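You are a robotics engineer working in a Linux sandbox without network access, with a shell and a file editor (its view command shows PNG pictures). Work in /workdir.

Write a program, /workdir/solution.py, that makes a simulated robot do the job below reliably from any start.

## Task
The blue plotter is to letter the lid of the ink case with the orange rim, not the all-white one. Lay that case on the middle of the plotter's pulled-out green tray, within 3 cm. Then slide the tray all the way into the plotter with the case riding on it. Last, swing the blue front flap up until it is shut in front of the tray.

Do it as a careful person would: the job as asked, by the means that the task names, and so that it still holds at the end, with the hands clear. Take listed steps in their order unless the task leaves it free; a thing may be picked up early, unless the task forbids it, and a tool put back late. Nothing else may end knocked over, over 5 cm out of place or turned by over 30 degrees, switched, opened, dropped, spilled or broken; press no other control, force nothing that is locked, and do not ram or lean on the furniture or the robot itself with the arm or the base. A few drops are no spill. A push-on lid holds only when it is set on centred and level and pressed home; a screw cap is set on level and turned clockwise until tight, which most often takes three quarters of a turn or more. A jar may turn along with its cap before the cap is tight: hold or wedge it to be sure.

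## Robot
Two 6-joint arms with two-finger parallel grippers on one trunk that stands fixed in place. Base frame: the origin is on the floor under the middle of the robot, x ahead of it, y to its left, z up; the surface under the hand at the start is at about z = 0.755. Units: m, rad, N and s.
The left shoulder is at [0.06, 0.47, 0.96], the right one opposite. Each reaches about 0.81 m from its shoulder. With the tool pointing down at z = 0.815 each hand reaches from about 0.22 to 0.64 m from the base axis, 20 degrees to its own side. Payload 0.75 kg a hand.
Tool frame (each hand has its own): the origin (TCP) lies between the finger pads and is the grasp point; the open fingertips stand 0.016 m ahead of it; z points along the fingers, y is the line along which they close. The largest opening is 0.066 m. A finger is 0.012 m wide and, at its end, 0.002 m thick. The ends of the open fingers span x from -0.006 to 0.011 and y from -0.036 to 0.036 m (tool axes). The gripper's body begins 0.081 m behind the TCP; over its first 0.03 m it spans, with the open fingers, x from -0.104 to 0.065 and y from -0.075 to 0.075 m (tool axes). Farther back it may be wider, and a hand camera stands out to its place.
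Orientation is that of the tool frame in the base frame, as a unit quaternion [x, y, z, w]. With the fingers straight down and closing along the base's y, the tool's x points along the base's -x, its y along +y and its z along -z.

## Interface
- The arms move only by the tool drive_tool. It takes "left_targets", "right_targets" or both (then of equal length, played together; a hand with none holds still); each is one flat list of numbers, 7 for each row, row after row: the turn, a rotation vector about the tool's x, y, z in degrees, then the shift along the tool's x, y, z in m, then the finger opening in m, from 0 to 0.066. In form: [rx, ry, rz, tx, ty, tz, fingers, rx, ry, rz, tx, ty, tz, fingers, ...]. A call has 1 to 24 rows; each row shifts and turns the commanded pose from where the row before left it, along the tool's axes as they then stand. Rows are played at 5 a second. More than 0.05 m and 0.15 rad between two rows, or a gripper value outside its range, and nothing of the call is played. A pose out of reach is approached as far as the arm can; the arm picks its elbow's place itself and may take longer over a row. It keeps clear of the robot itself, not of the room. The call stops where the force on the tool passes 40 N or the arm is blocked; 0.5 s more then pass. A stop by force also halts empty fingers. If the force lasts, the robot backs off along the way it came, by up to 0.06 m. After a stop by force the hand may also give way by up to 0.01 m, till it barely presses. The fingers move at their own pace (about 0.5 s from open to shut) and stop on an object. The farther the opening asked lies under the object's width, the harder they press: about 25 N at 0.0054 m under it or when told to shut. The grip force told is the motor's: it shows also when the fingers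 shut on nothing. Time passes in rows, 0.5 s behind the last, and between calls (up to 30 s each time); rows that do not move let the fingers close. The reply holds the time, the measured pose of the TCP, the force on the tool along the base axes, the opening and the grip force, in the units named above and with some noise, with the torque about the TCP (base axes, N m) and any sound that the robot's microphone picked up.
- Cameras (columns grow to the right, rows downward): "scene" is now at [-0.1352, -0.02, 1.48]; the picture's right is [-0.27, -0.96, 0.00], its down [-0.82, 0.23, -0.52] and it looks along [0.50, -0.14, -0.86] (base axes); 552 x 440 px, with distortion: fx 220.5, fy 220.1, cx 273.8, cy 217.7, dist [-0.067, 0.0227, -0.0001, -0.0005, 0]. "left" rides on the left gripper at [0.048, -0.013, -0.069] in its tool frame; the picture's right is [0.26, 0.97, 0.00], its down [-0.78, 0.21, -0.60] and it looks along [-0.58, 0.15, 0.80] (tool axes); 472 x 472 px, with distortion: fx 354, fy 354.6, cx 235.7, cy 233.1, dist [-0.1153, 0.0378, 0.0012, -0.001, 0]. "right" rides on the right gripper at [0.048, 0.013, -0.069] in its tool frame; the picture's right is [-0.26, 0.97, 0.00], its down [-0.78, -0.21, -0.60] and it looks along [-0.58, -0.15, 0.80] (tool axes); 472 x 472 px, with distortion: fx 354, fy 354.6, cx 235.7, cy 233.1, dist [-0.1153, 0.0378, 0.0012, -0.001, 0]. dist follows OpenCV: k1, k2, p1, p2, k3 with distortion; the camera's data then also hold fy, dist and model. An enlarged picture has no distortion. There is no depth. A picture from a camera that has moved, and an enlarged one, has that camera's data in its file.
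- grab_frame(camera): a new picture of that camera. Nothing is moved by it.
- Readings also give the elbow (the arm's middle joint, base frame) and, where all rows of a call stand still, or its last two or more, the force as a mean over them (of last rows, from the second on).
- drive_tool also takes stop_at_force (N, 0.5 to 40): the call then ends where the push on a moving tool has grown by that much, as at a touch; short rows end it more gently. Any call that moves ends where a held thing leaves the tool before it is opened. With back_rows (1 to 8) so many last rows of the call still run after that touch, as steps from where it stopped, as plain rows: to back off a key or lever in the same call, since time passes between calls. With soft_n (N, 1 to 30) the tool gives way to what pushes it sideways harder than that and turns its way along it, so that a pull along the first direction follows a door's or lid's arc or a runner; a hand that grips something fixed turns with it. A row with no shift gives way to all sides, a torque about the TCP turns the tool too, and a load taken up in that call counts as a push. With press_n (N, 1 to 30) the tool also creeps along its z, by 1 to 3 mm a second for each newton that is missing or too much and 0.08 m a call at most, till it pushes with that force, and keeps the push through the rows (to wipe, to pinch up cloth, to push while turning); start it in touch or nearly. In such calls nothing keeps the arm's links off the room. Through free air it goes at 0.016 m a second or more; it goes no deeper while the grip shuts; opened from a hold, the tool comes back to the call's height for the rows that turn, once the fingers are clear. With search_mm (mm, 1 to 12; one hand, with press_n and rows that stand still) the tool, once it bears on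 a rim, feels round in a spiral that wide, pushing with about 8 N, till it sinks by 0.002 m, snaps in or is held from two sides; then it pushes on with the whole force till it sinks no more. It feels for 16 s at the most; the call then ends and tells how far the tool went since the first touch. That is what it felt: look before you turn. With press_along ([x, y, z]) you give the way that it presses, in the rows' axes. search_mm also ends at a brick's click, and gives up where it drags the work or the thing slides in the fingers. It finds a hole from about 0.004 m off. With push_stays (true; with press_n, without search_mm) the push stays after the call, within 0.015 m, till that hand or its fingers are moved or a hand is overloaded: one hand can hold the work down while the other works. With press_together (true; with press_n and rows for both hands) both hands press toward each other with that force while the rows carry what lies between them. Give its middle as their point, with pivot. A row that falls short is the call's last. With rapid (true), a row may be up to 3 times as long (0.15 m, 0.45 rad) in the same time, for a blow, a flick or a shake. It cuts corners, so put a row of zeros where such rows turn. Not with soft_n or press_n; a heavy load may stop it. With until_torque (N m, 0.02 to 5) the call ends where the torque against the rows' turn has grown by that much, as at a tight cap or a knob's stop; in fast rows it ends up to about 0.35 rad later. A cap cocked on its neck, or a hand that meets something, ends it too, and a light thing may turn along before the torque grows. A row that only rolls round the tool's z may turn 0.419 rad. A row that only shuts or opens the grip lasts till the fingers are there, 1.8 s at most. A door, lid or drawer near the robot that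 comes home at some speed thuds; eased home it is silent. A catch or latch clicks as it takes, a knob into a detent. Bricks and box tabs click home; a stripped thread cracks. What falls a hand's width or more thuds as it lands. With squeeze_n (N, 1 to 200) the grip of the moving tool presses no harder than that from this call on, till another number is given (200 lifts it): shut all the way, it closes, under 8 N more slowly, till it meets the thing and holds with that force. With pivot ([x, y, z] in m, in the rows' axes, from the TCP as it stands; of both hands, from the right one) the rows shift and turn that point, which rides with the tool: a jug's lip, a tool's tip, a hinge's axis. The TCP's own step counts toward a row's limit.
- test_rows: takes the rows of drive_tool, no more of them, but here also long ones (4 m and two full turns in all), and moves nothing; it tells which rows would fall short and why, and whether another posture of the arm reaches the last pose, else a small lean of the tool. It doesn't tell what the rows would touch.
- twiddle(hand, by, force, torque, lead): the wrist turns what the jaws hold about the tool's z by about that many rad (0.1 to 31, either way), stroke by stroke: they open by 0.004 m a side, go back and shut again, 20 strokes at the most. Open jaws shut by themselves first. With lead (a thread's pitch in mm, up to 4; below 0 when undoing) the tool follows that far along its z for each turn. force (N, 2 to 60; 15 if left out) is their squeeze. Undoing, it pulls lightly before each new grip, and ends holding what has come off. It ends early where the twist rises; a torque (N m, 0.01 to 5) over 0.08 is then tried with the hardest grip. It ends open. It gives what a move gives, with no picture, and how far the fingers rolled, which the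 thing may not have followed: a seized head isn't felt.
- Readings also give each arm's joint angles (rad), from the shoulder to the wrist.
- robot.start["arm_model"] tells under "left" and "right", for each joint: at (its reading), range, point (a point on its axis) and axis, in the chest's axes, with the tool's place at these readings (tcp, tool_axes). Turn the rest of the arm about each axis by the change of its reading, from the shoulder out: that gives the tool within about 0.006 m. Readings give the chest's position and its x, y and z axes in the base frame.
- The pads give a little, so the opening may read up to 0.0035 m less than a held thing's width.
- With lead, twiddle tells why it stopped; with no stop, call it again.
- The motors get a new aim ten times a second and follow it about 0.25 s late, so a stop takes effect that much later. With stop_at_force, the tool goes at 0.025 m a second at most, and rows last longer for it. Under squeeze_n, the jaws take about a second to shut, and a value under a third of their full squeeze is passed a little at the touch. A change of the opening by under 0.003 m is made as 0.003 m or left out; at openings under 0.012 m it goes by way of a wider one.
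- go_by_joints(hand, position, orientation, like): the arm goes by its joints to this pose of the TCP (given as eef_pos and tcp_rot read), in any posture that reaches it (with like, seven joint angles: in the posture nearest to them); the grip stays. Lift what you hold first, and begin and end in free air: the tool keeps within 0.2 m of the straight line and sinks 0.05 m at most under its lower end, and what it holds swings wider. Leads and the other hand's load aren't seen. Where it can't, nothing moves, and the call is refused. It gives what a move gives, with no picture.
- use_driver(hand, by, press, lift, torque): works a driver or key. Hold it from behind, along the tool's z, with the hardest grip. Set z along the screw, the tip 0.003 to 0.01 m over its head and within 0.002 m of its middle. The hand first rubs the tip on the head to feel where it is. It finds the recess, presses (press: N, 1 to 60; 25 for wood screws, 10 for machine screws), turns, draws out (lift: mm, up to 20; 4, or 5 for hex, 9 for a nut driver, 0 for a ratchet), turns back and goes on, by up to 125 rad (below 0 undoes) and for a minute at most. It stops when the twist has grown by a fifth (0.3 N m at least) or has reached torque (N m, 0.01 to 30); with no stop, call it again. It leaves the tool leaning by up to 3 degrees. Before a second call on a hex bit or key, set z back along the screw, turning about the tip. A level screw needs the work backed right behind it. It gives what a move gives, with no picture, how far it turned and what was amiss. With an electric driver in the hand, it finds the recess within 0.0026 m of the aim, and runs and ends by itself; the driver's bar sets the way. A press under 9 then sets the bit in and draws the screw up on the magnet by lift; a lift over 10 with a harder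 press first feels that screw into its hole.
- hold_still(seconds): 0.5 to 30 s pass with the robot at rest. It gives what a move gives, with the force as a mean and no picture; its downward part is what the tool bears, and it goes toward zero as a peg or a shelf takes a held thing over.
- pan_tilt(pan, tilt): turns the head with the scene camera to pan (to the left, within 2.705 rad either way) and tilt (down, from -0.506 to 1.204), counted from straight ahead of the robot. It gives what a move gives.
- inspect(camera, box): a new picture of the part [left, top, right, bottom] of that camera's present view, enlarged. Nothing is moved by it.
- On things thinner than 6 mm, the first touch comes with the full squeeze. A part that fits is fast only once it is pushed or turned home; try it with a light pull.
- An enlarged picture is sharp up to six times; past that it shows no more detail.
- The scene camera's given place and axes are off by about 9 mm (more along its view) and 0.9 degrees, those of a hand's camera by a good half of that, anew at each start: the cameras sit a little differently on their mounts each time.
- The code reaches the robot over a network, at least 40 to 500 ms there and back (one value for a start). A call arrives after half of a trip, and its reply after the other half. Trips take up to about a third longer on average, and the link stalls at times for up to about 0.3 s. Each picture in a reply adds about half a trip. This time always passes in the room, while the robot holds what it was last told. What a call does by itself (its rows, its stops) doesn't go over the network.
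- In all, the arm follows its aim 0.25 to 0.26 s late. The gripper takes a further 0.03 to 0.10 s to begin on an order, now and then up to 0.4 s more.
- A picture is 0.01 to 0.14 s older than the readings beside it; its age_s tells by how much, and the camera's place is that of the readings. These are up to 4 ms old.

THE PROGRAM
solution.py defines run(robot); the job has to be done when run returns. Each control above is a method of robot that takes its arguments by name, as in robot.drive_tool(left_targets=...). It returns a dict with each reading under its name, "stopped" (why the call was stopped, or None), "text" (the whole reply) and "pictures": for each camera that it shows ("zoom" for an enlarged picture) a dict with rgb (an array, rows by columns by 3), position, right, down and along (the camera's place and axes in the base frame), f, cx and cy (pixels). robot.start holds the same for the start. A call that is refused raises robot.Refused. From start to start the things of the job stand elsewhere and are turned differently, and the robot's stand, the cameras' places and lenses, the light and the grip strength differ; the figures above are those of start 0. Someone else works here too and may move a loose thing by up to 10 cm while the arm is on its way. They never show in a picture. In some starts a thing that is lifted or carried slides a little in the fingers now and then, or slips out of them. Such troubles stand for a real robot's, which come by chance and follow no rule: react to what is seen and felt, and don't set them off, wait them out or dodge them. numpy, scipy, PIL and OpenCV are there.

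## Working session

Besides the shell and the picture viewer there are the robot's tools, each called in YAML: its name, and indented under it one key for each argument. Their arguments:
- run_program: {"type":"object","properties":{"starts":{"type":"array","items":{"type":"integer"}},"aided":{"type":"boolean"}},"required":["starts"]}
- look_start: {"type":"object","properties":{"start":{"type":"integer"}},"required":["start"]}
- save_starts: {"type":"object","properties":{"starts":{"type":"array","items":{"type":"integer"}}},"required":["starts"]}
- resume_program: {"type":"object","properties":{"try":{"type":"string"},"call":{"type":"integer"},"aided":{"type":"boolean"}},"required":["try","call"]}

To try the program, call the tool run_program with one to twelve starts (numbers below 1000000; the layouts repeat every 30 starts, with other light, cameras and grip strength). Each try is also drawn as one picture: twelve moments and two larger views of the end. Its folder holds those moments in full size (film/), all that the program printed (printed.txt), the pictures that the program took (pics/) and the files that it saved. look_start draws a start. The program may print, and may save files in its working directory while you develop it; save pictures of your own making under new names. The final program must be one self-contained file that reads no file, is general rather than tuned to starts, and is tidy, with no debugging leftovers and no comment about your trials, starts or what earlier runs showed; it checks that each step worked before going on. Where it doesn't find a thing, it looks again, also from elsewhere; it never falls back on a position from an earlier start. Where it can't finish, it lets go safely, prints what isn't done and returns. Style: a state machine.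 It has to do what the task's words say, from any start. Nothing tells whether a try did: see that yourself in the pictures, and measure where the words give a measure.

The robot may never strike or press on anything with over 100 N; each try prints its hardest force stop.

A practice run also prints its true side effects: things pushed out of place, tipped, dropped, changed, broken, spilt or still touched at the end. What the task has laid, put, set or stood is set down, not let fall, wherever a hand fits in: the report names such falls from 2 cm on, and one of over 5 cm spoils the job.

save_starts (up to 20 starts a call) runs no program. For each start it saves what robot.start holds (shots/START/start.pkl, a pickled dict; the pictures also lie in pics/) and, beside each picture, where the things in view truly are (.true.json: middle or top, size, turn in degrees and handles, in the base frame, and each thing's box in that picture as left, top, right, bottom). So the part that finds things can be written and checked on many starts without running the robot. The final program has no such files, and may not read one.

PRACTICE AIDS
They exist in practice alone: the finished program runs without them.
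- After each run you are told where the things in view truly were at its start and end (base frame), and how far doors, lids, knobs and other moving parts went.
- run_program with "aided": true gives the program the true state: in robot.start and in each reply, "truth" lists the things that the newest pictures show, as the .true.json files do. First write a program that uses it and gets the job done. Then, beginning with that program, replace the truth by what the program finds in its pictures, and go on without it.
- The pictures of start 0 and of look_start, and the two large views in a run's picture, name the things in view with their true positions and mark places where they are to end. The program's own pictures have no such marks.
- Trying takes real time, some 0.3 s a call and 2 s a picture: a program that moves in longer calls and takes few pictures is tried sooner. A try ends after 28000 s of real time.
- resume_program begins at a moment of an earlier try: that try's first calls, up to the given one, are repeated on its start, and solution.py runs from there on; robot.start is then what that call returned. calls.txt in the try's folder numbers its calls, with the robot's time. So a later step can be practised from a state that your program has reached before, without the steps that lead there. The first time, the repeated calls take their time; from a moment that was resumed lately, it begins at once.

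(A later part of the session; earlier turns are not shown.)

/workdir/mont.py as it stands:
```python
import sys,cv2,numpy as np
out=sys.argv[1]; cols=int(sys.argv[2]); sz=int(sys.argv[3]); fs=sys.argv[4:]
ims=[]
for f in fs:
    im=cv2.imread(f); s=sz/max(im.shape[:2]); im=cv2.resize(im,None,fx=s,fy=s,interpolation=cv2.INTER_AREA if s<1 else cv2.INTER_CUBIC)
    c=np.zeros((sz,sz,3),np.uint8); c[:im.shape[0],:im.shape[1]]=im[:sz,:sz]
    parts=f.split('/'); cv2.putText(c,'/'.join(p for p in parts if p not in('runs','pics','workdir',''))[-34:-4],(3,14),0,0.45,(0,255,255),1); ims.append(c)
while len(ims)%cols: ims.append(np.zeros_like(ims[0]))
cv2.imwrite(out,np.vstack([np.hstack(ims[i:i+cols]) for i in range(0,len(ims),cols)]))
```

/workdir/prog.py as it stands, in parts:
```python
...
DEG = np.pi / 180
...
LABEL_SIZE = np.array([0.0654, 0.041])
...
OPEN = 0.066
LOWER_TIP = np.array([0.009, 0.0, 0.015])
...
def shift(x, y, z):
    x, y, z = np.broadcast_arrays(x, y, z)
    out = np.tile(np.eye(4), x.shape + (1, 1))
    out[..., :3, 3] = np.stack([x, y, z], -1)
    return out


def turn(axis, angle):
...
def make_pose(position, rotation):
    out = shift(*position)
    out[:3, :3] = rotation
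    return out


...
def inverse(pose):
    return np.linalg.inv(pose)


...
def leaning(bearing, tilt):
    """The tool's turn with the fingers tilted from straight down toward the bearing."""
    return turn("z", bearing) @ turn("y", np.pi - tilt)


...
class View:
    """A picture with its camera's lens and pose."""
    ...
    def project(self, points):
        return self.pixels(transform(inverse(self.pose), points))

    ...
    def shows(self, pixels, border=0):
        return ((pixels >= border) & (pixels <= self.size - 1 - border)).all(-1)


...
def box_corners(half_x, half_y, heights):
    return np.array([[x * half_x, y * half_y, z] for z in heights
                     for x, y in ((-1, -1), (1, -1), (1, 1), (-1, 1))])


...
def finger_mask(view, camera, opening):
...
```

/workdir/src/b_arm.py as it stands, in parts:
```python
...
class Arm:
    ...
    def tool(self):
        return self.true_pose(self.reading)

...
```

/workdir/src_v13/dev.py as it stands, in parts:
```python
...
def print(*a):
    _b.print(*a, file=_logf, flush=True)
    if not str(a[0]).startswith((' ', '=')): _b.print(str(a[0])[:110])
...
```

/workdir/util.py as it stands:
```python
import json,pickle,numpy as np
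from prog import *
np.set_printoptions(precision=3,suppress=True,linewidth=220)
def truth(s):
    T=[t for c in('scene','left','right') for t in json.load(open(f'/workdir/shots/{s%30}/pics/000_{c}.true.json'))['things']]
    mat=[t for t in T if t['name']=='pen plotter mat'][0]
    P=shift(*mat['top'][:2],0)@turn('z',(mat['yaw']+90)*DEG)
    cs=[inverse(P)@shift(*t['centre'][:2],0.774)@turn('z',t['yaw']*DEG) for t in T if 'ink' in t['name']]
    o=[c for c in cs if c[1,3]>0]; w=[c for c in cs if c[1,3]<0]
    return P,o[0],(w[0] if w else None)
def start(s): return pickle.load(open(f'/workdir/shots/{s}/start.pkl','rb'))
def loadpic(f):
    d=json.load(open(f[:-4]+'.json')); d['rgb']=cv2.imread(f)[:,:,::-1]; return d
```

```bash
cd /workdir && ls runs/014_start71; python3 mont.py v/m1.png 3 400 runs/014_start84/pics/{030,039}_right.png runs/014_start71/pics/$(ls runs/014_start71/pics | grep left.png | sed -n 5p); cat > an6.py <<'E'
from util import *
st=start(0)
rng=np.random.default_rng(0)
M=np.clip(rng.normal(size=(60,3))*[5,3.5,5.5],[-10,-8,-13],[11,8,9])/1000
def clear(v,mount,tool,me,op):
    cam=shift(*me)@mount; v.pose=tool@cam
    c=box_corners(*LABEL_SIZE/2,[0.0]); px=v.project(np.linspace(c,np.roll(c,-1,0),6).reshape(-1,3))
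    if not v.shows(px,3).all(): return 1
    m=finger_mask(v,cam,op); px=px.astype(int)
    return 2 if m[px[:,1],px[:,0]].any() else 0
h='right'
R=make_pose(st[h+'_eef_pos'],Rotation.from_quat(st[h+'_tcp_rot']).as_matrix()); v=View(st['pictures'][h]); mount=inverse(R)@v.pose
for name,f in (('now',lambda T:shift(0,0,0.02)@T),('x5 z-25',lambda T:T@shift(0.005,0,-0.025)),('x10 z-30',lambda T:T@shift(0.01,0,-0.03)),('x10 z-40',lambda T:T@shift(0.01,0,-0.04))):
    print(name)
    for b in (0,45,90,135):
        print('  b',b,[tuple(np.bincount([clear(v,mount,f(turn('z',b*DEG)@shift(-0.01,0,0)@leaning(0,t*DEG)@shift(*-LOWER_TIP)),me,OPEN) for me in M],minlength=3)[1:].tolist()) for t in (4,20,36,52)])
E
python3 an6.py
```

```text
calls.txt
film
film.png
log.txt
pics
printed.txt
solution.py
now
  b 0 [(5, 0), (17, 0), (23, 0), (19, 0)]
  b 45 [(10, 0), (23, 0), (25, 0), (19, 0)]
  b 90 [(0, 0), (0, 0), (4, 0), (5, 0)]
  b 135 [(0, 60), (5, 37), (10, 0), (5, 0)]
x5 z-25
  b 0 [(0, 0), (0, 0), (0, 0), (0, 0)]
  b 45 [(0, 6), (0, 5), (0, 3), (0, 1)]
  b 90 [(0, 0), (0, 0), (0, 0), (0, 0)]
  b 135 [(0, 47), (0, 32), (0, 11), (0, 2)]
x10 z-30
  b 0 [(0, 0), (0, 0), (0, 0), (0, 0)]
  b 45 [(0, 20), (0, 17), (0, 11), (0, 10)]
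  b 90 [(0, 0), (0, 0), (0, 0), (0, 0)]
  b 135 [(0, 28), (0, 10), (0, 2), (0, 1)]
x10 z-40
  b 0 [(0, 0), (0, 0), (0, 0), (0, 0)]
  b 45 [(0, 0), (0, 0), (0, 0), (0, 0)]
  b 90 [(0, 0), (0, 0), (0, 0), (0, 0)]
  b 135 [(0, 3), (0, 1), (0, 0), (0, 0)]
```

View /workdir/v/m1.png

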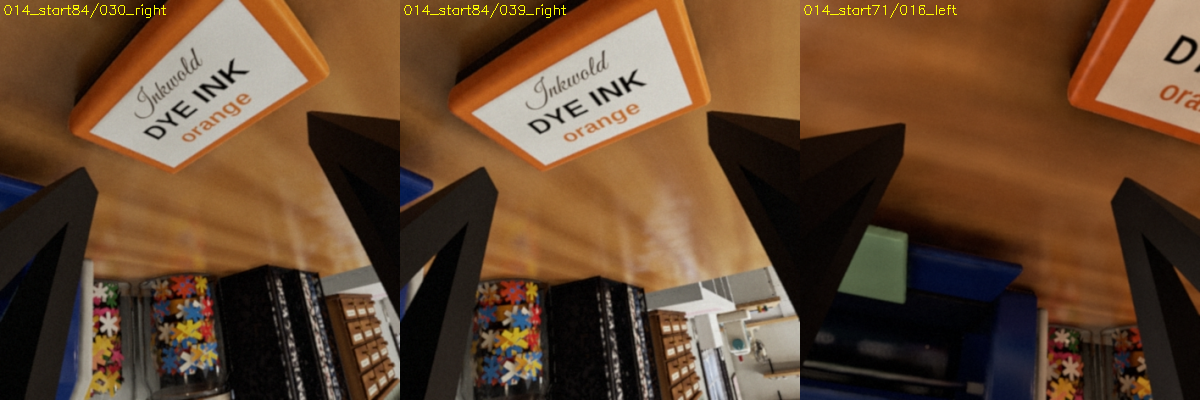

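```bash
cd /workdir && cat build.sh && wc -l src/*.py && cat src/a_head.py src/b_arm.py
```

```text
#!/bin/bash
cd /workdir
cat src/a_head.py src/c_vision.py src/b_arm.py $(ls src/d_plan.py src/e_job.py 2>/dev/null) > prog.py
if [ -n "$1" ]; then cat prog.py src/$1.py > solution.py; else cp prog.py solution.py; fi
python3 -m py_compile solution.py
  272 src/a_head.py
  263 src/b_arm.py
  331 src/c_vision.py
  232 src/d_plan.py
   60 src/dev.py
  441 src/e_job.py
 1599 total
"""Lay the orange-rimmed ink case on the plotter's tray, slide the tray in, shut the flap.

Places are kept in the plotter's frame: its origin lies on the floor under the middle of the
pulled-out tray, x points into the plotter, y to the left of it and z up. Poses are 4 x 4
matrices, and most helpers also take stacks of them. A case's frame lies in the middle of its lid,
with x along its length.
"""
import enum
import itertools
from collections import Counter, namedtuple

import cv2
import numpy as np
from scipy.ndimage import map_coordinates
from scipy.optimize import least_squares, minimize
from scipy.spatial.transform import Rotation

DEG = np.pi / 180
INWARD, DOWN = np.array([1.0, 0.0, 0.0]), np.array([0.0, 0.0, -1.0])

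# The plotter and the ink cases (m).
TABLE_Z = 0.755
TABLE_FRONT, TABLE_RIGHT, TABLE_LEFT = -0.24, -0.29, 0.76
TRAY_Z, TRAY_THICK = 0.787, 0.006
TRAY_HALF = np.array([0.0712, 0.120])
TRAY_TRAVEL = 0.135
HANDLE_X, HANDLE_Z = -0.076, 0.795
HINGE_X, HINGE_Z = 0.048, 0.771
FLAP_LENGTH, FLAP_HALF_WIDTH = 0.088, 0.197
FLAP_Z, UNDER_FLAP_Z = 0.777, 0.766
CASE_SIZE = np.array([0.078, 0.052, 0.019])
LABEL_SIZE = np.array([0.0654, 0.041])

# The arms. The joint that never moves is left out of all joint vectors.
HANDS = ("left", "right")
SIDE = {"left": 1, "right": -1}
UPPER_ARM, UPPER_BEND, FOREARM, HAND_LENGTH = np.hypot(0.3, 0.06), np.arctan2(0.06, 0.3), 0.3, 0.2
JOINT_LOW = np.array([-3.054, -1.815, 0.035, -3.054, -1.832, -3.054])
JOINT_HIGH = np.array([3.054, 1.221, 3.106, 3.054, 2.199, 3.054])
OPEN = 0.066
LOWER_TIP = np.array([0.009, 0.0, 0.015])
UPPER_TIP = np.array([-0.0015, 0.0, 0.015])
PINCH = np.array([0.003, 0.0, 0.007])


class Setback(Exception):
    """A step did not work; the state machine decides what to try next."""


# ---------------------------------------------------------------- poses

def shift(x, y, z):
    x, y, z = np.broadcast_arrays(x, y, z)
    out = np.tile(np.eye(4), x.shape + (1, 1))
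    out[..., :3, 3] = np.stack([x, y, z], -1)
    return out


def turn(axis, angle):
    i, j = {"x": (1, 2), "y": (2, 0), "z": (0, 1)}[axis]
    out = np.tile(np.eye(4), np.shape(angle) + (1, 1))
    out[..., i, i] = out[..., j, j] = np.cos(angle)
    out[..., j, i] = np.sin(angle)
    out[..., i, j] = -np.sin(angle)
    return out


def make_pose(position, rotation):
    out = shift(*position)
    out[:3, :3] = rotation
    return out


def twist(vector):
    """The pose that shifts by vector[:3] and turns by the rotation vector vector[3:]."""
    return make_pose(vector[:3], Rotation.from_rotvec(vector[3:]).as_matrix())


def step_between(start, end):
    """The shift and rotation vector that lead from start to end, in start's axes."""
    change = inverse(start) @ end
    return np.r_[place(change), Rotation.from_matrix(change[:3, :3]).as_rotvec()]


def inverse(pose):
    return np.linalg.inv(pose)


def place(pose):
    return pose[..., :3, 3]


def heading(pose):
    return np.arctan2(pose[..., 1, 0], pose[..., 0, 0])


def slope(pose):
    """The angle between the pose's z and the vertical."""
    return np.arccos(np.clip(pose[..., 2, 2], -1, 1))


def levelled(pose, height):
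    return shift(pose[0, 3], pose[1, 3], height) @ turn("z", heading(pose))


def transform(pose, points):
    return np.asarray(points) @ np.swapaxes(pose[..., :3, :3], -1, -2) + place(pose)[..., None, :]


def leaning(bearing, tilt):
    """The tool's turn with the fingers tilted from straight down toward the bearing."""
    return turn("z", bearing) @ turn("y", np.pi - tilt)


def straight_line(start, end, count):
    """count poses from just after start up to end."""
    step = step_between(start, end)
    return np.array([start @ twist(step * k / count) for k in range(1, count + 1)])


def combinations(*choices):
    """Every combination of the choices, as one array for each of them."""
    return np.array(list(itertools.product(*choices)), float).T


def wrap(angle):
    return (angle + np.pi) % (2 * np.pi) - np.pi


# ---------------------------------------------------------------- kinematics

def shoulder(hand):
    return np.array([0.06, 0.47 * SIDE[hand], 0.96])


def link_poses(hand, joints):
    """The elbow's, the wrist's and the tool's pose in the base frame."""
    waist, lift, bend, roll, pitch, spin = np.moveaxis(joints, -1, 0)
    sign = -SIDE[hand]
    elbow = (shift(*shoulder(hand)) @ turn("z", sign * waist) @ turn("y", lift + UPPER_BEND)
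             @ shift(0, 0, UPPER_ARM))
    wrist = elbow @ turn("y", bend - UPPER_BEND) @ shift(0, 0, FOREARM)
    tool = (wrist @ turn("z", sign * roll) @ turn("y", pitch) @ turn("z", sign * spin)
            @ shift(0, 0, HAND_LENGTH))
    return elbow, wrist, tool


def solve_joints(hand, tool):
    """Joints with the elbow up and the wrist bent forward; a pose too far gives a straight arm."""
    reach = place(tool) - HAND_LENGTH * tool[..., :3, 2] - shoulder(hand)
    cosine = ((reach ** 2).sum(-1) - UPPER_ARM ** 2 - FOREARM ** 2) / (2 * UPPER_ARM * FOREARM)
    bend = np.arccos(np.clip(cosine, -1, 1))
    waist = np.arctan2(reach[..., 1], reach[..., 0])
    lift = (np.arctan2(np.hypot(reach[..., 0], reach[..., 1]), reach[..., 2])
            - np.arctan2(FOREARM * np.sin(bend), UPPER_ARM + FOREARM * np.cos(bend)))
    rest = turn("y", -lift - bend) @ turn("z", -waist) @ tool
    roll = np.arctan2(rest[..., 1, 2], rest[..., 0, 2])
    spin = np.arctan2(rest[..., 2, 1], -rest[..., 2, 0])
    sign = -SIDE[hand]
    return np.stack([sign * waist, lift - UPPER_BEND, bend + UPPER_BEND,
                     sign * roll, slope(rest), sign * spin], -1)


def posture_margins(joints):
    """Room to the joints' ends, a straight arm and a straight wrist: 0 is none, 1 is ample."""
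    to_ends = np.minimum(joints - JOINT_LOW, JOINT_HIGH - joints).min(-1)
    return np.stack([(to_ends - 0.05) / 0.25,
                     (joints[..., 2] - UPPER_BEND - 0.25) / 0.35,
                     (joints[..., 4] - 0.22) / 0.3], -1)


def arm_spheres(hand, joints):
    """Centres (base frame) and radii of spheres that cover the arm from shoulder to gripper."""
    elbow, wrist, tool = link_poses(hand, joints)
    upper = transform(elbow, [[0, 0, -d] for d in (0.24, 0.18, 0.12, 0.06, 0.0)])
    fore = transform(wrist, [[0, 0, -d] for d in (0.24, 0.18, 0.12, 0.06, 0.0)])
    hand_part = transform(tool, [[0, 0, -0.16], [0, 0, -0.12]])
    radii = np.array([0.03, 0.03, 0.035, 0.06, 0.055, 0.045, 0.04, 0.04, 0.04, 0.045, 0.045, 0.04])
    return np.concatenate([upper, fore, hand_part], -2), radii


def gripper_spheres(opening):
    """Centres (tool frame) and radii for the gripper; the radii allow for errors of the pose."""
    rows = [(x, y, -0.081, 0.008) for x in (-0.03, 0.03) for y in (-0.075, -0.04, 0, 0.04, 0.075)]
    rows += [(x, y, z, 0.008) for y in (-0.024, 0, 0.024)
             for x, z in ((0.065, -0.078), (0.065, -0.105), (-0.06, -0.085), (-0.104, -0.095),
                          (-0.115, -0.125))]
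    for side in (-1, 1):
        for z, thick, xs in ((0.0, 0.009, (-0.006, 0.011)), (-0.02, 0.018, (-0.012, 0.016)),
                             (-0.05, 0.032, (-0.022, 0.022))):
            rows += [(x, side * (opening / 2 + thick), z, 0.0) for x in xs]
    rows = np.array(rows)
    return rows[:, :3], rows[:, 3]


def fingertips(opening):
    return np.array([tip + [0, side * (opening / 2 + 0.002), 0]
                     for tip in (LOWER_TIP, UPPER_TIP) for side in (-1, 1)])


# ---------------------------------------------------------------- the surroundings

def box_distance(points, low, high):
    outside = np.maximum(np.subtract(low, points), np.subtract(points, high))
    return np.linalg.norm(np.maximum(outside, 0), axis=-1) + np.minimum(outside.max(-1), 0)


class Room:
    """Where the plotter stands, and what the arms have to keep off."""

    # The wall, and the credenza's back part on either side of the plotter, where things stand.
    KEEP_OUT = (((0.29, -2.0, 0.0), (2.0, 2.0, 3.0)),
                ((0.08, 0.26, 0.0), (0.3, 0.9, 0.96)),
                ((0.04, 0.50, 0.0), (0.3, 0.9, 1.10)),
                ((0.16, -0.8, 0.0), (0.3, -0.27, 3.0)))
    PULLED_OUT = (((HINGE_X - FLAP_LENGTH, -FLAP_HALF_WIDTH, 0), (0.05, FLAP_HALF_WIDTH, FLAP_Z)),
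                  ((*-TRAY_HALF, 0), (*TRAY_HALF, TRAY_Z)),
                  ((HANDLE_X - 0.004, -0.033, 0), (HANDLE_X + 0.012, 0.033, 0.804)))
    PLATFORM = ((-0.26, -0.6, 0.0), (0.17, 0.6, 0.835))

    def __init__(self, plotter):
        self.plotter = plotter
        self.tray_out = True
        self.white_case = None

    def plotter_distance(self, points):
        body = box_distance(points, (0.05, -0.26, 0.0), (0.23, 0.26, 0.923))
        bevel = (points[..., 2] - 0.867 - (points[..., 0] - 0.05)) / np.sqrt(2)
        slot = box_distance(points, (-1.0, -0.19, 0.0), (0.12, 0.19, 0.865))
        return np.max([body, bevel, -slot], 0)

    def low_things(self):
        """Boxes, each with its frame, for the open flap, the tray, its handle and the white case."""
        boxes = [(np.eye(4), *box) for box in self.PULLED_OUT] if self.tray_out else []
        if self.white_case is not None:
            half_x, half_y = CASE_SIZE[:2] / 2 + 0.005
            boxes.append((levelled(self.white_case, 0), (-half_x, -half_y, 0),
                          (half_x, half_y, TABLE_Z + CASE_SIZE[2])))
        return boxes

    def things_distance(self, points):
        """The distance to what stands on or by the credenza."""
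        distances = [self.plotter_distance(points)] + [box_distance(points, *box) for box in self.KEEP_OUT]
        distances += [box_distance(transform(inverse(frame), points), low, high)
                      for frame, low, high in self.low_things()]
        return np.min(distances, 0)

    def robot_distance(self, points, hand):
        """The distance of points (base frame) to the robot's platform and the arm's foot."""
        foot = np.maximum(np.linalg.norm(points[..., :2] - shoulder(hand)[:2], axis=-1) - 0.085,
                          points[..., 2] - 0.98)
        return np.minimum(box_distance(points, *self.PLATFORM), foot)

    def clearance(self, hand, joints, tool, opening):
        """The least gap between the arm with its gripper (fingertips apart) and anything fixed."""
        links, link_radii = arm_spheres(hand, joints)
        grip, grip_radii = gripper_spheres(opening)
        points = np.concatenate([transform(inverse(self.plotter), links), transform(tool, grip)], -2)
        radii = np.r_[link_radii, grip_radii]
        gaps = self.things_distance(points) - radii
        solid = radii > 0
        gaps[..., solid] = np.minimum(gaps[..., solid], points[..., solid, 2] - TABLE_Z - radii[solid])
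        free_end = transform(self.plotter, points[..., 3:, :])
        return np.minimum(gaps.min(-1), (self.robot_distance(free_end, hand) - radii[3:]).min(-1))

    def top_under(self, points, reach):
        """The height of the highest low thing within reach of each point, seen from above."""
        top = np.full(points.shape[:-1], TABLE_Z)
        for frame, low, high in self.low_things():
            near = box_distance(transform(inverse(frame), points)[..., :2], low[:2], high[:2]) < reach
            top = np.where(near, np.maximum(top, high[2]), top)
        return top


# ---------------------------------------------------------------- one arm

class Arm:
    """Moves one arm. It allows for the joints' friction and for the error of its readings."""

    def __init__(self, robot, hand, room):
        self.robot, self.hand, self.room = robot, hand, room
        self.other = None
        self.surveyed = self.clicked = False
        self.take_readings(robot.start)
        self.command, self.command_joints = self.reading, self.joints
        self.grip = OPEN
        self.finger_views = [View(robot.start["pictures"][hand])]
        self.mount = inverse(self.reading) @ self.finger_views[0].pose
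        self.mount_error = np.zeros(3)
        self.place_error = np.zeros(3)
        self.turn_error = np.eye(4)
        # How far each joint trails its command when it rises and when it falls.
        self.trail = {1: np.array([0.004, 0.010, 0.008, 0.006, 0.006, 0.005]),
                      -1: np.array([-0.004, -0.028, -0.004, -0.006, -0.008, -0.005])}

    def take_readings(self, reply):
        rotation = Rotation.from_quat(reply[self.hand + "_tcp_rot"]).as_matrix()
        self.reading = make_pose(reply[self.hand + "_eef_pos"], rotation)
        self.joints = np.delete(reply[self.hand + "_joint angles"], 2)
        self.opening = reply[self.hand + "_opening"]
        self.force = np.array(reply[self.hand + "_contact_force"])

    # Readings and true poses.

    def true_pose(self, reading):
        return shift(*self.place_error) @ inverse(self.room.plotter) @ reading @ self.turn_error

    @property
    def tool(self):
        return self.true_pose(self.reading)

    @property
    def tip(self):
        return transform(self.tool, [UPPER_TIP])[0]

    @property
    def shoulder(self):
        return transform(inverse(self.room.plotter), [shoulder(self.hand)])[0]

    def correct(self, tool):
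        """Takes tool as the true pose that goes with the present reading."""
        read = inverse(self.room.plotter) @ self.reading
        self.place_error = place(tool) - place(read)
        self.turn_error = make_pose((0, 0, 0), read[:3, :3].T @ tool[:3, :3])

    def joints_for(self, tool):
        reading = self.room.plotter @ shift(*-self.place_error) @ tool @ inverse(self.turn_error)
        return solve_joints(self.hand, reading)

    def tool_at(self, joints):
        return self.true_pose(link_poses(self.hand, joints)[2])

    def outline(self, joints=None):
        """A few spheres (base frame) that cover the whole arm."""
        joints = self.joints if joints is None else joints
        centres, radii = arm_spheres(self.hand, joints)
        gripper = transform(link_poses(self.hand, joints)[2],
                            [[0, 0.04, -0.07], [0, -0.04, -0.07], [-0.075, 0, -0.11], [0, 0, -0.025]])
        return np.concatenate([centres, gripper], -2), np.r_[radii, 0.05, 0.05, 0.045, 0.05]

    # Planning.

    def strain(self, tool, opening=OPEN):
        """What each pose costs: 0 if it is easy, more near a limit, infinite if it can't be taken."""
        joints = self.joints_for(tool)
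        margins = posture_margins(joints)
        gap = np.full(margins.shape[:-1], -1.0)
        usable = margins.min(-1) > 0
        if usable.any():
            gap[usable] = self.room.clearance(self.hand, joints[usable], tool[usable], opening)
        margins = np.concatenate([margins, gap[..., None] / 0.02], -1)
        cost = (np.maximum(1 - margins, 0) ** 2).sum(-1)
        return np.where(margins.min(-1) > 0, cost, np.inf)

    def path_strain(self, tools, opening=OPEN):
        """The cost of the worst pose on each path; infinite if the joints would jump on it."""
        jump = np.abs(np.diff(self.joints_for(tools), axis=-2)).max((-1, -2))
        return np.where(jump < 1.0, self.strain(tools, opening).max(-1), np.inf)

    def route(self, goal):
        """Joints on a way to the goal joints that is clear, over raised points if need be."""
        def raised(joints, height):
            reading = link_poses(self.hand, joints)[2]
            back = self.room.plotter[:3, 0] * -0.25 * height
            lifted = solve_joints(self.hand, shift(back[0], back[1], height) @ reading)
            too_straight = max(np.clip(joints[2], UPPER_BEND + 0.3, UPPER_BEND + 0.7) - lifted[2], 0)
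            lifted[1:3] += too_straight * np.array([-0.5, 1])
            if np.abs(lifted - joints).max() > 1.2 or lifted[4] < 0.2:
                lifted[3:] = joints[3:]
            return lifted

        def gaps(joints):
            tool = self.tool_at(joints)
            tips = transform(tool, fingertips(self.grip))
            tip_gap = np.minimum(self.room.things_distance(tips), tips[..., 2] - TABLE_Z - 0.025)
            (own, own_radii), (other, other_radii) = self.outline(joints), self.other.outline()
            apart = np.linalg.norm(own[:, :, None] - other, axis=-1) - own_radii[:, None] - other_radii
            return np.min([self.room.clearance(self.hand, joints, tool, self.grip), tip_gap.min(-1),
                           apart.min((1, 2)) - 0.02], 0)

        start_gap, goal_gap = gaps(np.array([self.joints, goal]))
        best_gap, best = -np.inf, None
        for heights in sorted(itertools.product((0, 0.05, 0.12, 0.22), repeat=2), key=sum):
            corners = [self.joints, raised(self.joints, heights[0]) if heights[0] else self.joints,
                       raised(goal, heights[1]) if heights[1] else goal, goal]
            path = np.concatenate([self.joint_line(a, b) for a, b in zip(corners, corners[1:])
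                                   if a is not b])
            points = place(self.tool_at(path))
            from_start = np.linalg.norm(points - place(self.tool), axis=-1)
            to_goal = np.linalg.norm(points - points[-1], axis=-1)
            wanted = np.minimum(np.minimum(start_gap + 0.15 * from_start, goal_gap + 0.15 * to_goal),
                                0.03) - 0.004
            spare = (gaps(path) - wanted).min()
            if spare >= 0:
                return path
            if spare > best_gap:
                best_gap, best = spare, path
        if best_gap < -0.02:
            raise Setback("the %s arm has no clear way" % self.hand)
        return best

    def joint_line(self, start, end):
        fine = np.linspace(start, end, 13)
        travel = np.linalg.norm(np.diff(place(link_poses(self.hand, fine)[2]), axis=0), axis=1).sum()
        count = int(np.ceil(max(travel / 0.028, np.abs(end - start).max() / 0.11, 1)))
        return np.linspace(start, end, count + 1)[1:]

    # Moving.

    def play(self, commands, **options):
        """Plays the commanded poses as rows. Returns why the arm was stopped, or None."""
        rows, poses, last = [], [], self.command
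        for goal in commands:
            step = step_between(last, goal)
            count = int(np.ceil(max(np.linalg.norm(step[:3]) / 0.045, np.linalg.norm(step[3:]) / 0.14, 1)))
            for pose in straight_line(last, goal, count):
                step = step_between(last, pose)
                rows.append([*np.degrees(step[3:]), *step[:3], self.grip])
                poses.append(pose)
                last = pose
        for part in np.array_split(np.arange(len(rows)), -(-len(rows) // 24)):
            targets = [float(value) for index in part for value in rows[index]]
            reply = self.robot.drive_tool(**{self.hand + "_targets": targets}, **options)
            self.take_readings(reply)
            self.clicked |= any(line.startswith("heard") and "click" in line
                                for line in reply["text"].splitlines())
            if reply["stopped"]:
                self.command, self.command_joints = self.reading, self.joints
                return reply["stopped"]
            self.command = poses[part[-1]]
        return None

    def follow(self, path, free=True, **options):
        """Goes through the joint vectors, leading each joint by as much as it will trail."""
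        lead = self.command_joints - self.joints
        extreme, way, commands = self.joints.copy(), np.zeros(6), []
        for joints in path:
            moved = np.abs(joints - extreme) > 0.002
            way = np.where(moved, np.sign(joints - extreme), way)
            extreme = np.where(moved, joints, extreme)
            commands.append(joints + np.select([way > 0, way < 0], [self.trail[1], self.trail[-1]], lead))
        commands = np.clip(commands, JOINT_LOW + 0.01, JOINT_HIGH - 0.01)
        commands[:, 2] = np.maximum(commands[:, 2], UPPER_BEND + 0.12)
        stopped = self.play(link_poses(self.hand, commands)[2], **options)
        if stopped:
            return stopped
        self.command_joints = commands[-1]
        if free:
            seen = np.clip(self.command_joints - self.joints, -0.06, 0.06)
            for sign, trail in self.trail.items():
                trail[way == sign] += 0.6 * (seen - trail)[way == sign]
        return None

    def go(self, path):
        """Follows a path through free air."""
        stopped = self.follow(path)
        if stopped:
            raise Setback("the %s arm was stopped: %s" % (self.hand, stopped))
        if np.linalg.norm(place(self.tool_at(path[-1]) - self.tool)) > 0.035:
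            raise Setback("the %s arm fell short of its goal" % self.hand)

    def line_to(self, tool, step=0.015):
        change = step_between(self.tool, tool)
        count = int(np.ceil(max(np.linalg.norm(change[:3]) / step, np.linalg.norm(change[3:]) / 0.08, 1)))
        return self.checked(straight_line(self.tool, tool, count))

    def checked(self, tools):
        """The joints for a row of poses that begins at the present one."""
        path = self.joints_for(tools)
        if np.abs(np.diff(np.vstack([self.joints, path]), axis=0)).max() > 0.8:
            raise Setback("the %s arm can't follow that line" % self.hand)
        return path

    def travel(self, tool):
        self.go(self.route(self.joints_for(tool)))

    def fold(self):
        """Draws the hand up to the shoulder; this needs no knowledge of the room."""
        waist = -SIDE[self.hand] * self.joints[0]
        reading = shift(*shoulder(self.hand)) @ turn("z", waist) @ shift(0.18, 0, 0.14) @ leaning(0, 0)
        self.go(self.joint_line(self.joints, solve_joints(self.hand, reading)))

    def move(self, tool, step=0.015):
        self.go(self.line_to(tool, step))

    def settle(self, tool, within=0.002):
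        """Moves in a straight line and then trims the rest of the error away."""
        for _ in range(4):
            if np.linalg.norm(place(tool - self.tool)) <= within:
                return
            self.move(tool)

    def press(self, tool, way, firmness, reach):
        """Goes to the tool's pose and feels its way on in small steps, each adding a few newtons.

        It has met something at a click, at a force stop, or when the hand has stood for firmness
        steps or for 4 N of added push for each of them. Gives the command's lead over the hand by
        then, or None if nothing is within reach.
        """
        stopped = self.follow(self.line_to(tool, 0.006), free=False)
        beyond = standing = 0
        friction = max(-self.force @ way, 10)
        while not stopped and not self.clicked and standing < firmness:
            if place(self.tool - tool) @ way > reach:
                return None
            before, beyond = self.tool, beyond + 0.003
            stopped = self.follow(self.joints_for(shift(*beyond * way) @ tool[None]), free=False)
            if place(self.tool - before) @ way > 0.0012:
                standing, friction = 0, max(friction, -self.force @ way)
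            elif -self.force @ way > friction + 4 * firmness:
                break
            else:
                standing += 1
        return beyond - place(self.tool - tool) @ way

    def set_grip(self, opening):
        self.grip = opening
        self.play([self.command] * 3)

    # Looking.

    @property
    def camera(self):
        """The hand camera's true pose in the tool frame."""
        return shift(*self.mount_error) @ self.mount

    def look(self):
        """A picture from the hand, placed in the plotter's frame. Open fingers fix its mount."""
        view = View(self.robot.grab_frame(camera=self.hand)["pictures"][self.hand])
        self.reading = view.pose @ inverse(self.mount)
        if self.opening > OPEN - 0.001 and len(self.finger_views) < 5 and self.tool[2, 3] > 0.83:
            self.finger_views.append(view)
            self.mount_error = locate_camera(self.finger_views, self.mount)
        view.pose = self.tool @ self.camera
        return view
```

```bash
cd /workdir && cat src/d_plan.py
```

```text
# ---------------------------------------------------------------- planning

# The tool's poses in the first two are given in the frame of the case.
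Transfer = namedtuple("Transfer", "cost arm lookout grasp hold goal")
Drag = namedtuple("Drag", "cost arm lookout stroke")
Stance = namedtuple("Stance", "arm push_leans flap_lean flap_y")

# From the grasp: where the hand looks from afar, where it looks from near, and the grasp itself.
APPROACH = np.array([shift(0.025, 0, -0.085), shift(0, 0, -0.03), np.eye(4)])
TILTS = np.arange(-5, 41, 7.5) * DEG
DRAG_OPENING = 0.024


def resting_joints(arm, eye):
    """Joints that keep the arm off the work and out of the sight from the eye (base frame)."""
    room, hand = arm.room, arm.hand
    bearing, radius, height = combinations(np.arange(-90, 136, 15) * DEG * SIDE[hand],
                                           (0.18, 0.3, 0.42), (1.0, 1.1))
    readings = (shift(*shoulder(hand)[:2], 0) @ turn("z", bearing) @ shift(radius, 0, height)
                @ leaning(0, 0))
    joints = solve_joints(hand, readings)
    tools = arm.true_pose(readings)
    known = ((box_distance(place(readings)[:, :2], *np.array(room.PLATFORM)[:, :2]) < 0.17)
             | (box_distance(place(tools)[:, :2], (TABLE_FRONT, TABLE_RIGHT), (0, TABLE_LEFT)) < 0.1))
    roomy = room.clearance(hand, joints, tools, OPEN) > 0.02

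    tray = combinations((-0.07, 0, 0.05), (-0.12, -0.04, 0.04, 0.12), [TRAY_Z]).T
    table = combinations((-0.2, -0.1), (-0.2, 0.1, 0.17, 0.24, 0.31), [TABLE_Z]).T
    sights = transform(room.plotter, np.vstack([tray, table])) - eye
    sights /= np.linalg.norm(sights, axis=1)[:, None]
    centres, radii = arm.outline(joints)
    off_sight = np.linalg.norm(np.cross((centres - eye)[:, :, None], sights), axis=-1) - radii[:, None]
    hiding = np.clip(1 - off_sight.min(1) / 0.04, 0, 1).mean(1)
    to_other = np.linalg.norm(centres - shoulder(arm.other.hand), axis=-1).min(1)
    cost = (6 * hiding + 2 * radius + 8 * np.maximum(0.85 - to_other, 0)
            + 0.1 * np.abs(joints - arm.joints)[:, 0])
    return joints[np.where(known & roomy, cost, np.inf).argmin()]


def viewpoints(arms, target, count):
    """Up to count (arm, tool) pairs, each from another side, whose hand camera sees the target."""
    bearing, tilt = combinations(np.arange(-75, 76, 15) * DEG, np.array([-10, 0, 10, 20]) * DEG)
    options = []
    for rank, arm in enumerate(arms):
        aim = transform(arm.camera, [[0, -0.035, 0.3]])[0]
        tools = shift(*target) @ leaning(bearing, tilt) @ shift(*-aim)
        costs = arm.strain(tools) + 0.2 * bearing ** 2 + 2 * tilt ** 2 + 0.8 * rank
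        options += [option for option in zip(costs, bearing, tools, [arm] * len(tools))
                    if np.isfinite(option[0])]
    chosen = []
    for _, side, tool, arm in sorted(options, key=lambda option: option[0]):
        if all(abs(side - taken) > 25 * DEG for taken, _, _ in chosen):
            chosen.append((side, arm, tool))
    return [(arm, tool) for _, arm, tool in chosen[:count]]


def holding(yaw, tilt, roll=0.0):
    """The tool's pose in the frame of a case that it takes across its width."""
    hold = turn("z", yaw) @ turn("x", roll) @ leaning(0, tilt) @ shift(*-PINCH)
    lowest = transform(hold, fingertips(OPEN))[..., 2].min(-1)
    return shift(0, 0, 0.003 - CASE_SIZE[2] - lowest) @ hold


def approach_strain(arm, grasps):
    return arm.path_strain(grasps[..., None, :, :] @ APPROACH)


def carrying_path(room, start, goal, spin):
    """Poses of the case from above start to above goal: low, but clear of all on the way."""
    distance = np.linalg.norm(place(goal - start)[:2])
    shares = np.linspace(0, 1, int(max(distance / 0.015, abs(spin) / 0.07)) + 2)
    points = place(start) + shares[:, None] * place(goal - start)
    needed = room.top_under(points, 0.055) + 0.014 + CASE_SIZE[2]
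    needed[0] = max(needed[0], start[2, 3])
    heights = (needed - 0.7 * distance * np.abs(shares - shares[:, None])).max(1)
    return shift(points[:, 0], points[:, 1], heights) @ turn("z", heading(start) + spin * shares)


def best_carry(arm, start, goal, in_hand):
    """The cost and the tool's poses of a carry, turning the case the better way round."""
    spin = wrap(heading(goal) - heading(start))
    paths = [carrying_path(arm.room, start, goal, angle) @ inverse(in_hand)
             for angle in (spin, spin - np.copysign(2 * np.pi, spin)) if abs(angle) < 1.4 * np.pi]
    return min(((arm.path_strain(path, CASE_SIZE[1]), path) for path in paths), key=lambda way: way[0])


def best_transfer(arm, case, goals, goal_costs):
    """The easiest way for this arm to take the case to one of the goals; None if there is none."""
    flip, level, roll, skew = combinations((0, np.pi), range(len(TILTS)), np.arange(-12, 13, 4) * DEG,
                                           np.array([-8, 0, 8]) * DEG)
    level = level.astype(int)
    grasps = holding(flip + skew, TILTS[level], roll)
    taking = (approach_strain(arm, case @ grasps) + (roll / 0.14) ** 2 + 0.5 * (skew / 0.14) ** 2
              + (TILTS[level] - 0.3) ** 2)
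    putting = approach_strain(arm, goals[:, None] @ holding(0, TILTS)) + goal_costs[:, None]
    spin = wrap(heading(goals)[:, None] - heading(case) - flip)
    costs = taking + putting[:, level] + 0.1 * np.abs(spin)
    best, tried = None, set()
    for index in np.argsort(costs, axis=None)[:2000]:
        i, j = np.unravel_index(index, costs.shape)
        if not np.isfinite(costs[i, j]) or len(tried) > 60 or (best and costs[i, j] >= best.cost):
            break
        if (i, flip[j], level[j]) not in tried:
            tried.add((i, flip[j], level[j]))
            hold, goal = holding(flip[j], TILTS[level[j]]), goals[i] @ turn("z", -flip[j])
            lifted = case @ grasps[j] @ inverse(hold)
            cost = costs[i, j] + 0.3 * best_carry(arm, drawn_in(arm, lifted), goal, inverse(hold))[0]
            if np.isfinite(cost) and (best is None or cost < best.cost):
                best = Transfer(cost, arm, grasps[j] @ APPROACH[0], grasps[j], hold, goal)
    return best


def drawn_in(arm, case):
    """The pose of a tilted case drawn toward the arm's shoulder, so that it can be held level."""
    toward = arm.shoulder - place(case)
    way = toward[:2] / np.linalg.norm(toward[:2])
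    return shift(*way * HAND_LENGTH * np.sin(slope(case)), 0) @ levelled(case, case[2, 3])


def plan_transfer(arms, case):
    """How the case gets onto the tray: at once, or first to a place that the other arm reaches."""
    yaws = np.arange(0, 360, 15) * DEG
    x, yaw = combinations((0.0, -0.006), yaws)
    on_tray = shift(x, 0, TRAY_Z + CASE_SIZE[2]) @ turn("z", yaw)
    tray_costs = 30 * np.abs(x)
    plans = [best_transfer(arm, case, on_tray, tray_costs + 0.3 * rank) for rank, arm in enumerate(arms)]
    if min([plan.cost for plan in plans if plan], default=np.inf) > 3:
        x, y, yaw = combinations((-0.185, -0.15), np.arange(-0.1, 0.26, 0.035), yaws)
        on_table = shift(x, y, TABLE_Z + CASE_SIZE[2]) @ turn("z", yaw)
        free = arms[0].room.top_under(place(on_table), 0.06) == TABLE_Z
        onward = np.inf
        for arm in arms:
            putting = approach_strain(arm, on_tray[:, None] @ holding(0, TILTS)).min(0)
            taking = approach_strain(arm, on_table[:, None] @ holding(0, TILTS))
            either_end = (taking + putting).min(1).reshape(-1, 2, len(yaws) // 2).min(1, keepdims=True)
            onward = np.minimum(onward, either_end.repeat(2, 1).ravel())
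        usable = free & np.isfinite(onward)
        if usable.any():
            plans += [best_transfer(arm, case, on_table[usable], onward[usable] + 3) for arm in arms]
    return min(filter(None, plans), key=lambda plan: plan.cost, default=None)


def drag_moves(arms, case):
    """Good shifts of the case over the table, in its own frame, and what each of them costs.

    The best ones end where a hand can take the case; next come those that only bring it nearer.
    """
    way, length = combinations(np.arange(0, 360, 15) * DEG, np.arange(0.04, 0.161, 0.02))
    moves = shift(length * np.cos(way), length * np.sin(way), 0)
    passing = case @ shift(*np.moveaxis(place(moves)[:, None] * np.linspace(0.3, 1, 5)[:, None], -1, 0))
    corners = transform(passing, box_corners(*CASE_SIZE[:2] / 2, [0.0]))
    free = ((arms[0].room.top_under(corners, 0.01) < case[2, 3] - CASE_SIZE[2] + 0.008)
            & (corners[..., 0] > TABLE_FRONT + 0.005) & (corners[..., 0] < 0.04)).all((1, 2))
    grasps = (case @ moves)[:, None] @ holding(*combinations((0, np.pi), TILTS[2:]))
    taking = np.min([approach_strain(arm, grasps).min(1) for arm in arms], 0)
    to_shoulder = min((arm.shoulder - place(case) for arm in arms), key=np.linalg.norm)
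    gain = np.linalg.norm(to_shoulder) - np.linalg.norm(to_shoulder - place(case @ moves - case), axis=1)
    costs = np.minimum(2 * taking, np.where(gain > 0.025, 16 - 60 * gain, np.inf)) + 3 * length
    costs[~free] = np.inf
    best = np.concatenate([np.argsort(np.where(length == each, costs, np.inf))[:3]
                           for each in np.unique(length)])
    return moves[best], costs[best]


def plan_drag(arms, case):
    """How two fingertips on its lid draw the case over the table, when it is too far to take."""
    moves, move_costs = drag_moves(arms, case)
    bearing, tilt, back = combinations(np.arange(0, 360, 15) * DEG, np.arange(4, 53, 8) * DEG,
                                       (0.01, 0.018, 0.028))
    touches = turn("z", bearing) @ shift(-back, 0, 0) @ leaning(0, tilt) @ shift(*-LOWER_TIP)
    tips = transform(touches, fingertips(DRAG_OPENING)[:2])[..., :2]
    on_lid = (np.abs(tips) < CASE_SIZE[:2] / 2 - 0.006).all((1, 2))
    touches, touch_costs = touches[on_lid], (tilt ** 2 + 40 * (back - 0.01))[on_lid]
    strokes = np.stack([np.stack([shift(0, 0, 0.02) @ touches, touches, move @ touches,
                                  shift(0, 0, 0.03) @ move @ touches], 1) for move in moves])
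    lookouts = touches @ APPROACH[0]
    plans = []
    for arm in arms:
        costs = (arm.path_strain(case @ strokes, DRAG_OPENING) + arm.strain(case @ lookouts)
                 + move_costs[:, None] + touch_costs + 3.5)
        i, j = np.unravel_index(costs.argmin(), costs.shape)
        if np.isfinite(costs[i, j]):
            plans.append(Drag(costs[i, j], arm, lookouts[j], strokes[i, j]))
    return min(plans, key=lambda plan: plan.cost, default=None)


def plan_next_move(arms, case):
    transfer = plan_transfer(arms, case)
    if transfer and transfer.cost < 3.5:
        return transfer
    return min(filter(None, (transfer, plan_drag(arms, case))), key=lambda plan: plan.cost, default=None)


def tip_at(lean, x, y, z):
    """The tool's pose with the leading corner of its shut fingertips at this place."""
    return shift(x, y, z) @ lean @ shift(*-UPPER_TIP)


def on_flap(lean, y, radius, rise):
    """The tool's pose with its tip at radius from the flap's hinge, by rise above the level."""
    return tip_at(lean, HINGE_X - radius * np.cos(rise), y, HINGE_Z + radius * np.sin(rise))


def plan_stance(arms):
    """The arm that pushes the tray and lifts the flap, and how it leans its hand for each."""
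    bearings = np.arange(-50, 51, 5) * DEG
    stances = []
    room = arms[0].room
    room.tray_out = False
    for rank, arm in enumerate(arms):
        bearing, swing, tilt = combinations(bearings, np.array([-12, 0, 12]) * DEG,
                                            np.array([35, 42, 49, 54]) * DEG)
        shares = np.linspace(0, 1, 7)
        push_leans = leaning(bearing[:, None] + swing[:, None] * shares, tilt[:, None])
        stations = HANDLE_X - 0.03 + (TRAY_TRAVEL + 0.03) * shares
        pushing = (arm.path_strain(tip_at(push_leans, stations, 0, HANDLE_Z), 0.0)
                   + bearing ** 2 + 4 * swing ** 2 + 2 * (tilt - 49 * DEG) ** 2)
        bearing, tilt, y = combinations(bearings, np.array([44, 49]) * DEG,
                                        (-0.14, -0.11, -0.08, 0.08, 0.11, 0.14))
        flap_leans = leaning(bearing, tilt)
        arc = on_flap(flap_leans[:, None], y[:, None], np.array([0.125, 0.08, 0.08, 0.075, 0.075]),
                      np.array([-3, -5, 30, 60, 93]) * DEG)
        lifting = (arm.path_strain(arc, 0.0) + 1.5 * bearing ** 2 + 40 * (tilt - 49 * DEG) ** 2
                   + np.abs(y))
        i, j = pushing.argmin(), lifting.argmin()
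        stances.append((pushing[i] + lifting[j] + 0.5 * rank,
                        Stance(arm, push_leans[i, [0, -1]], flap_leans[j], y[j])))
    room.tray_out = True
    cost, stance = min(stances, key=lambda option: option[0])
    return stance if np.isfinite(cost) else None
```

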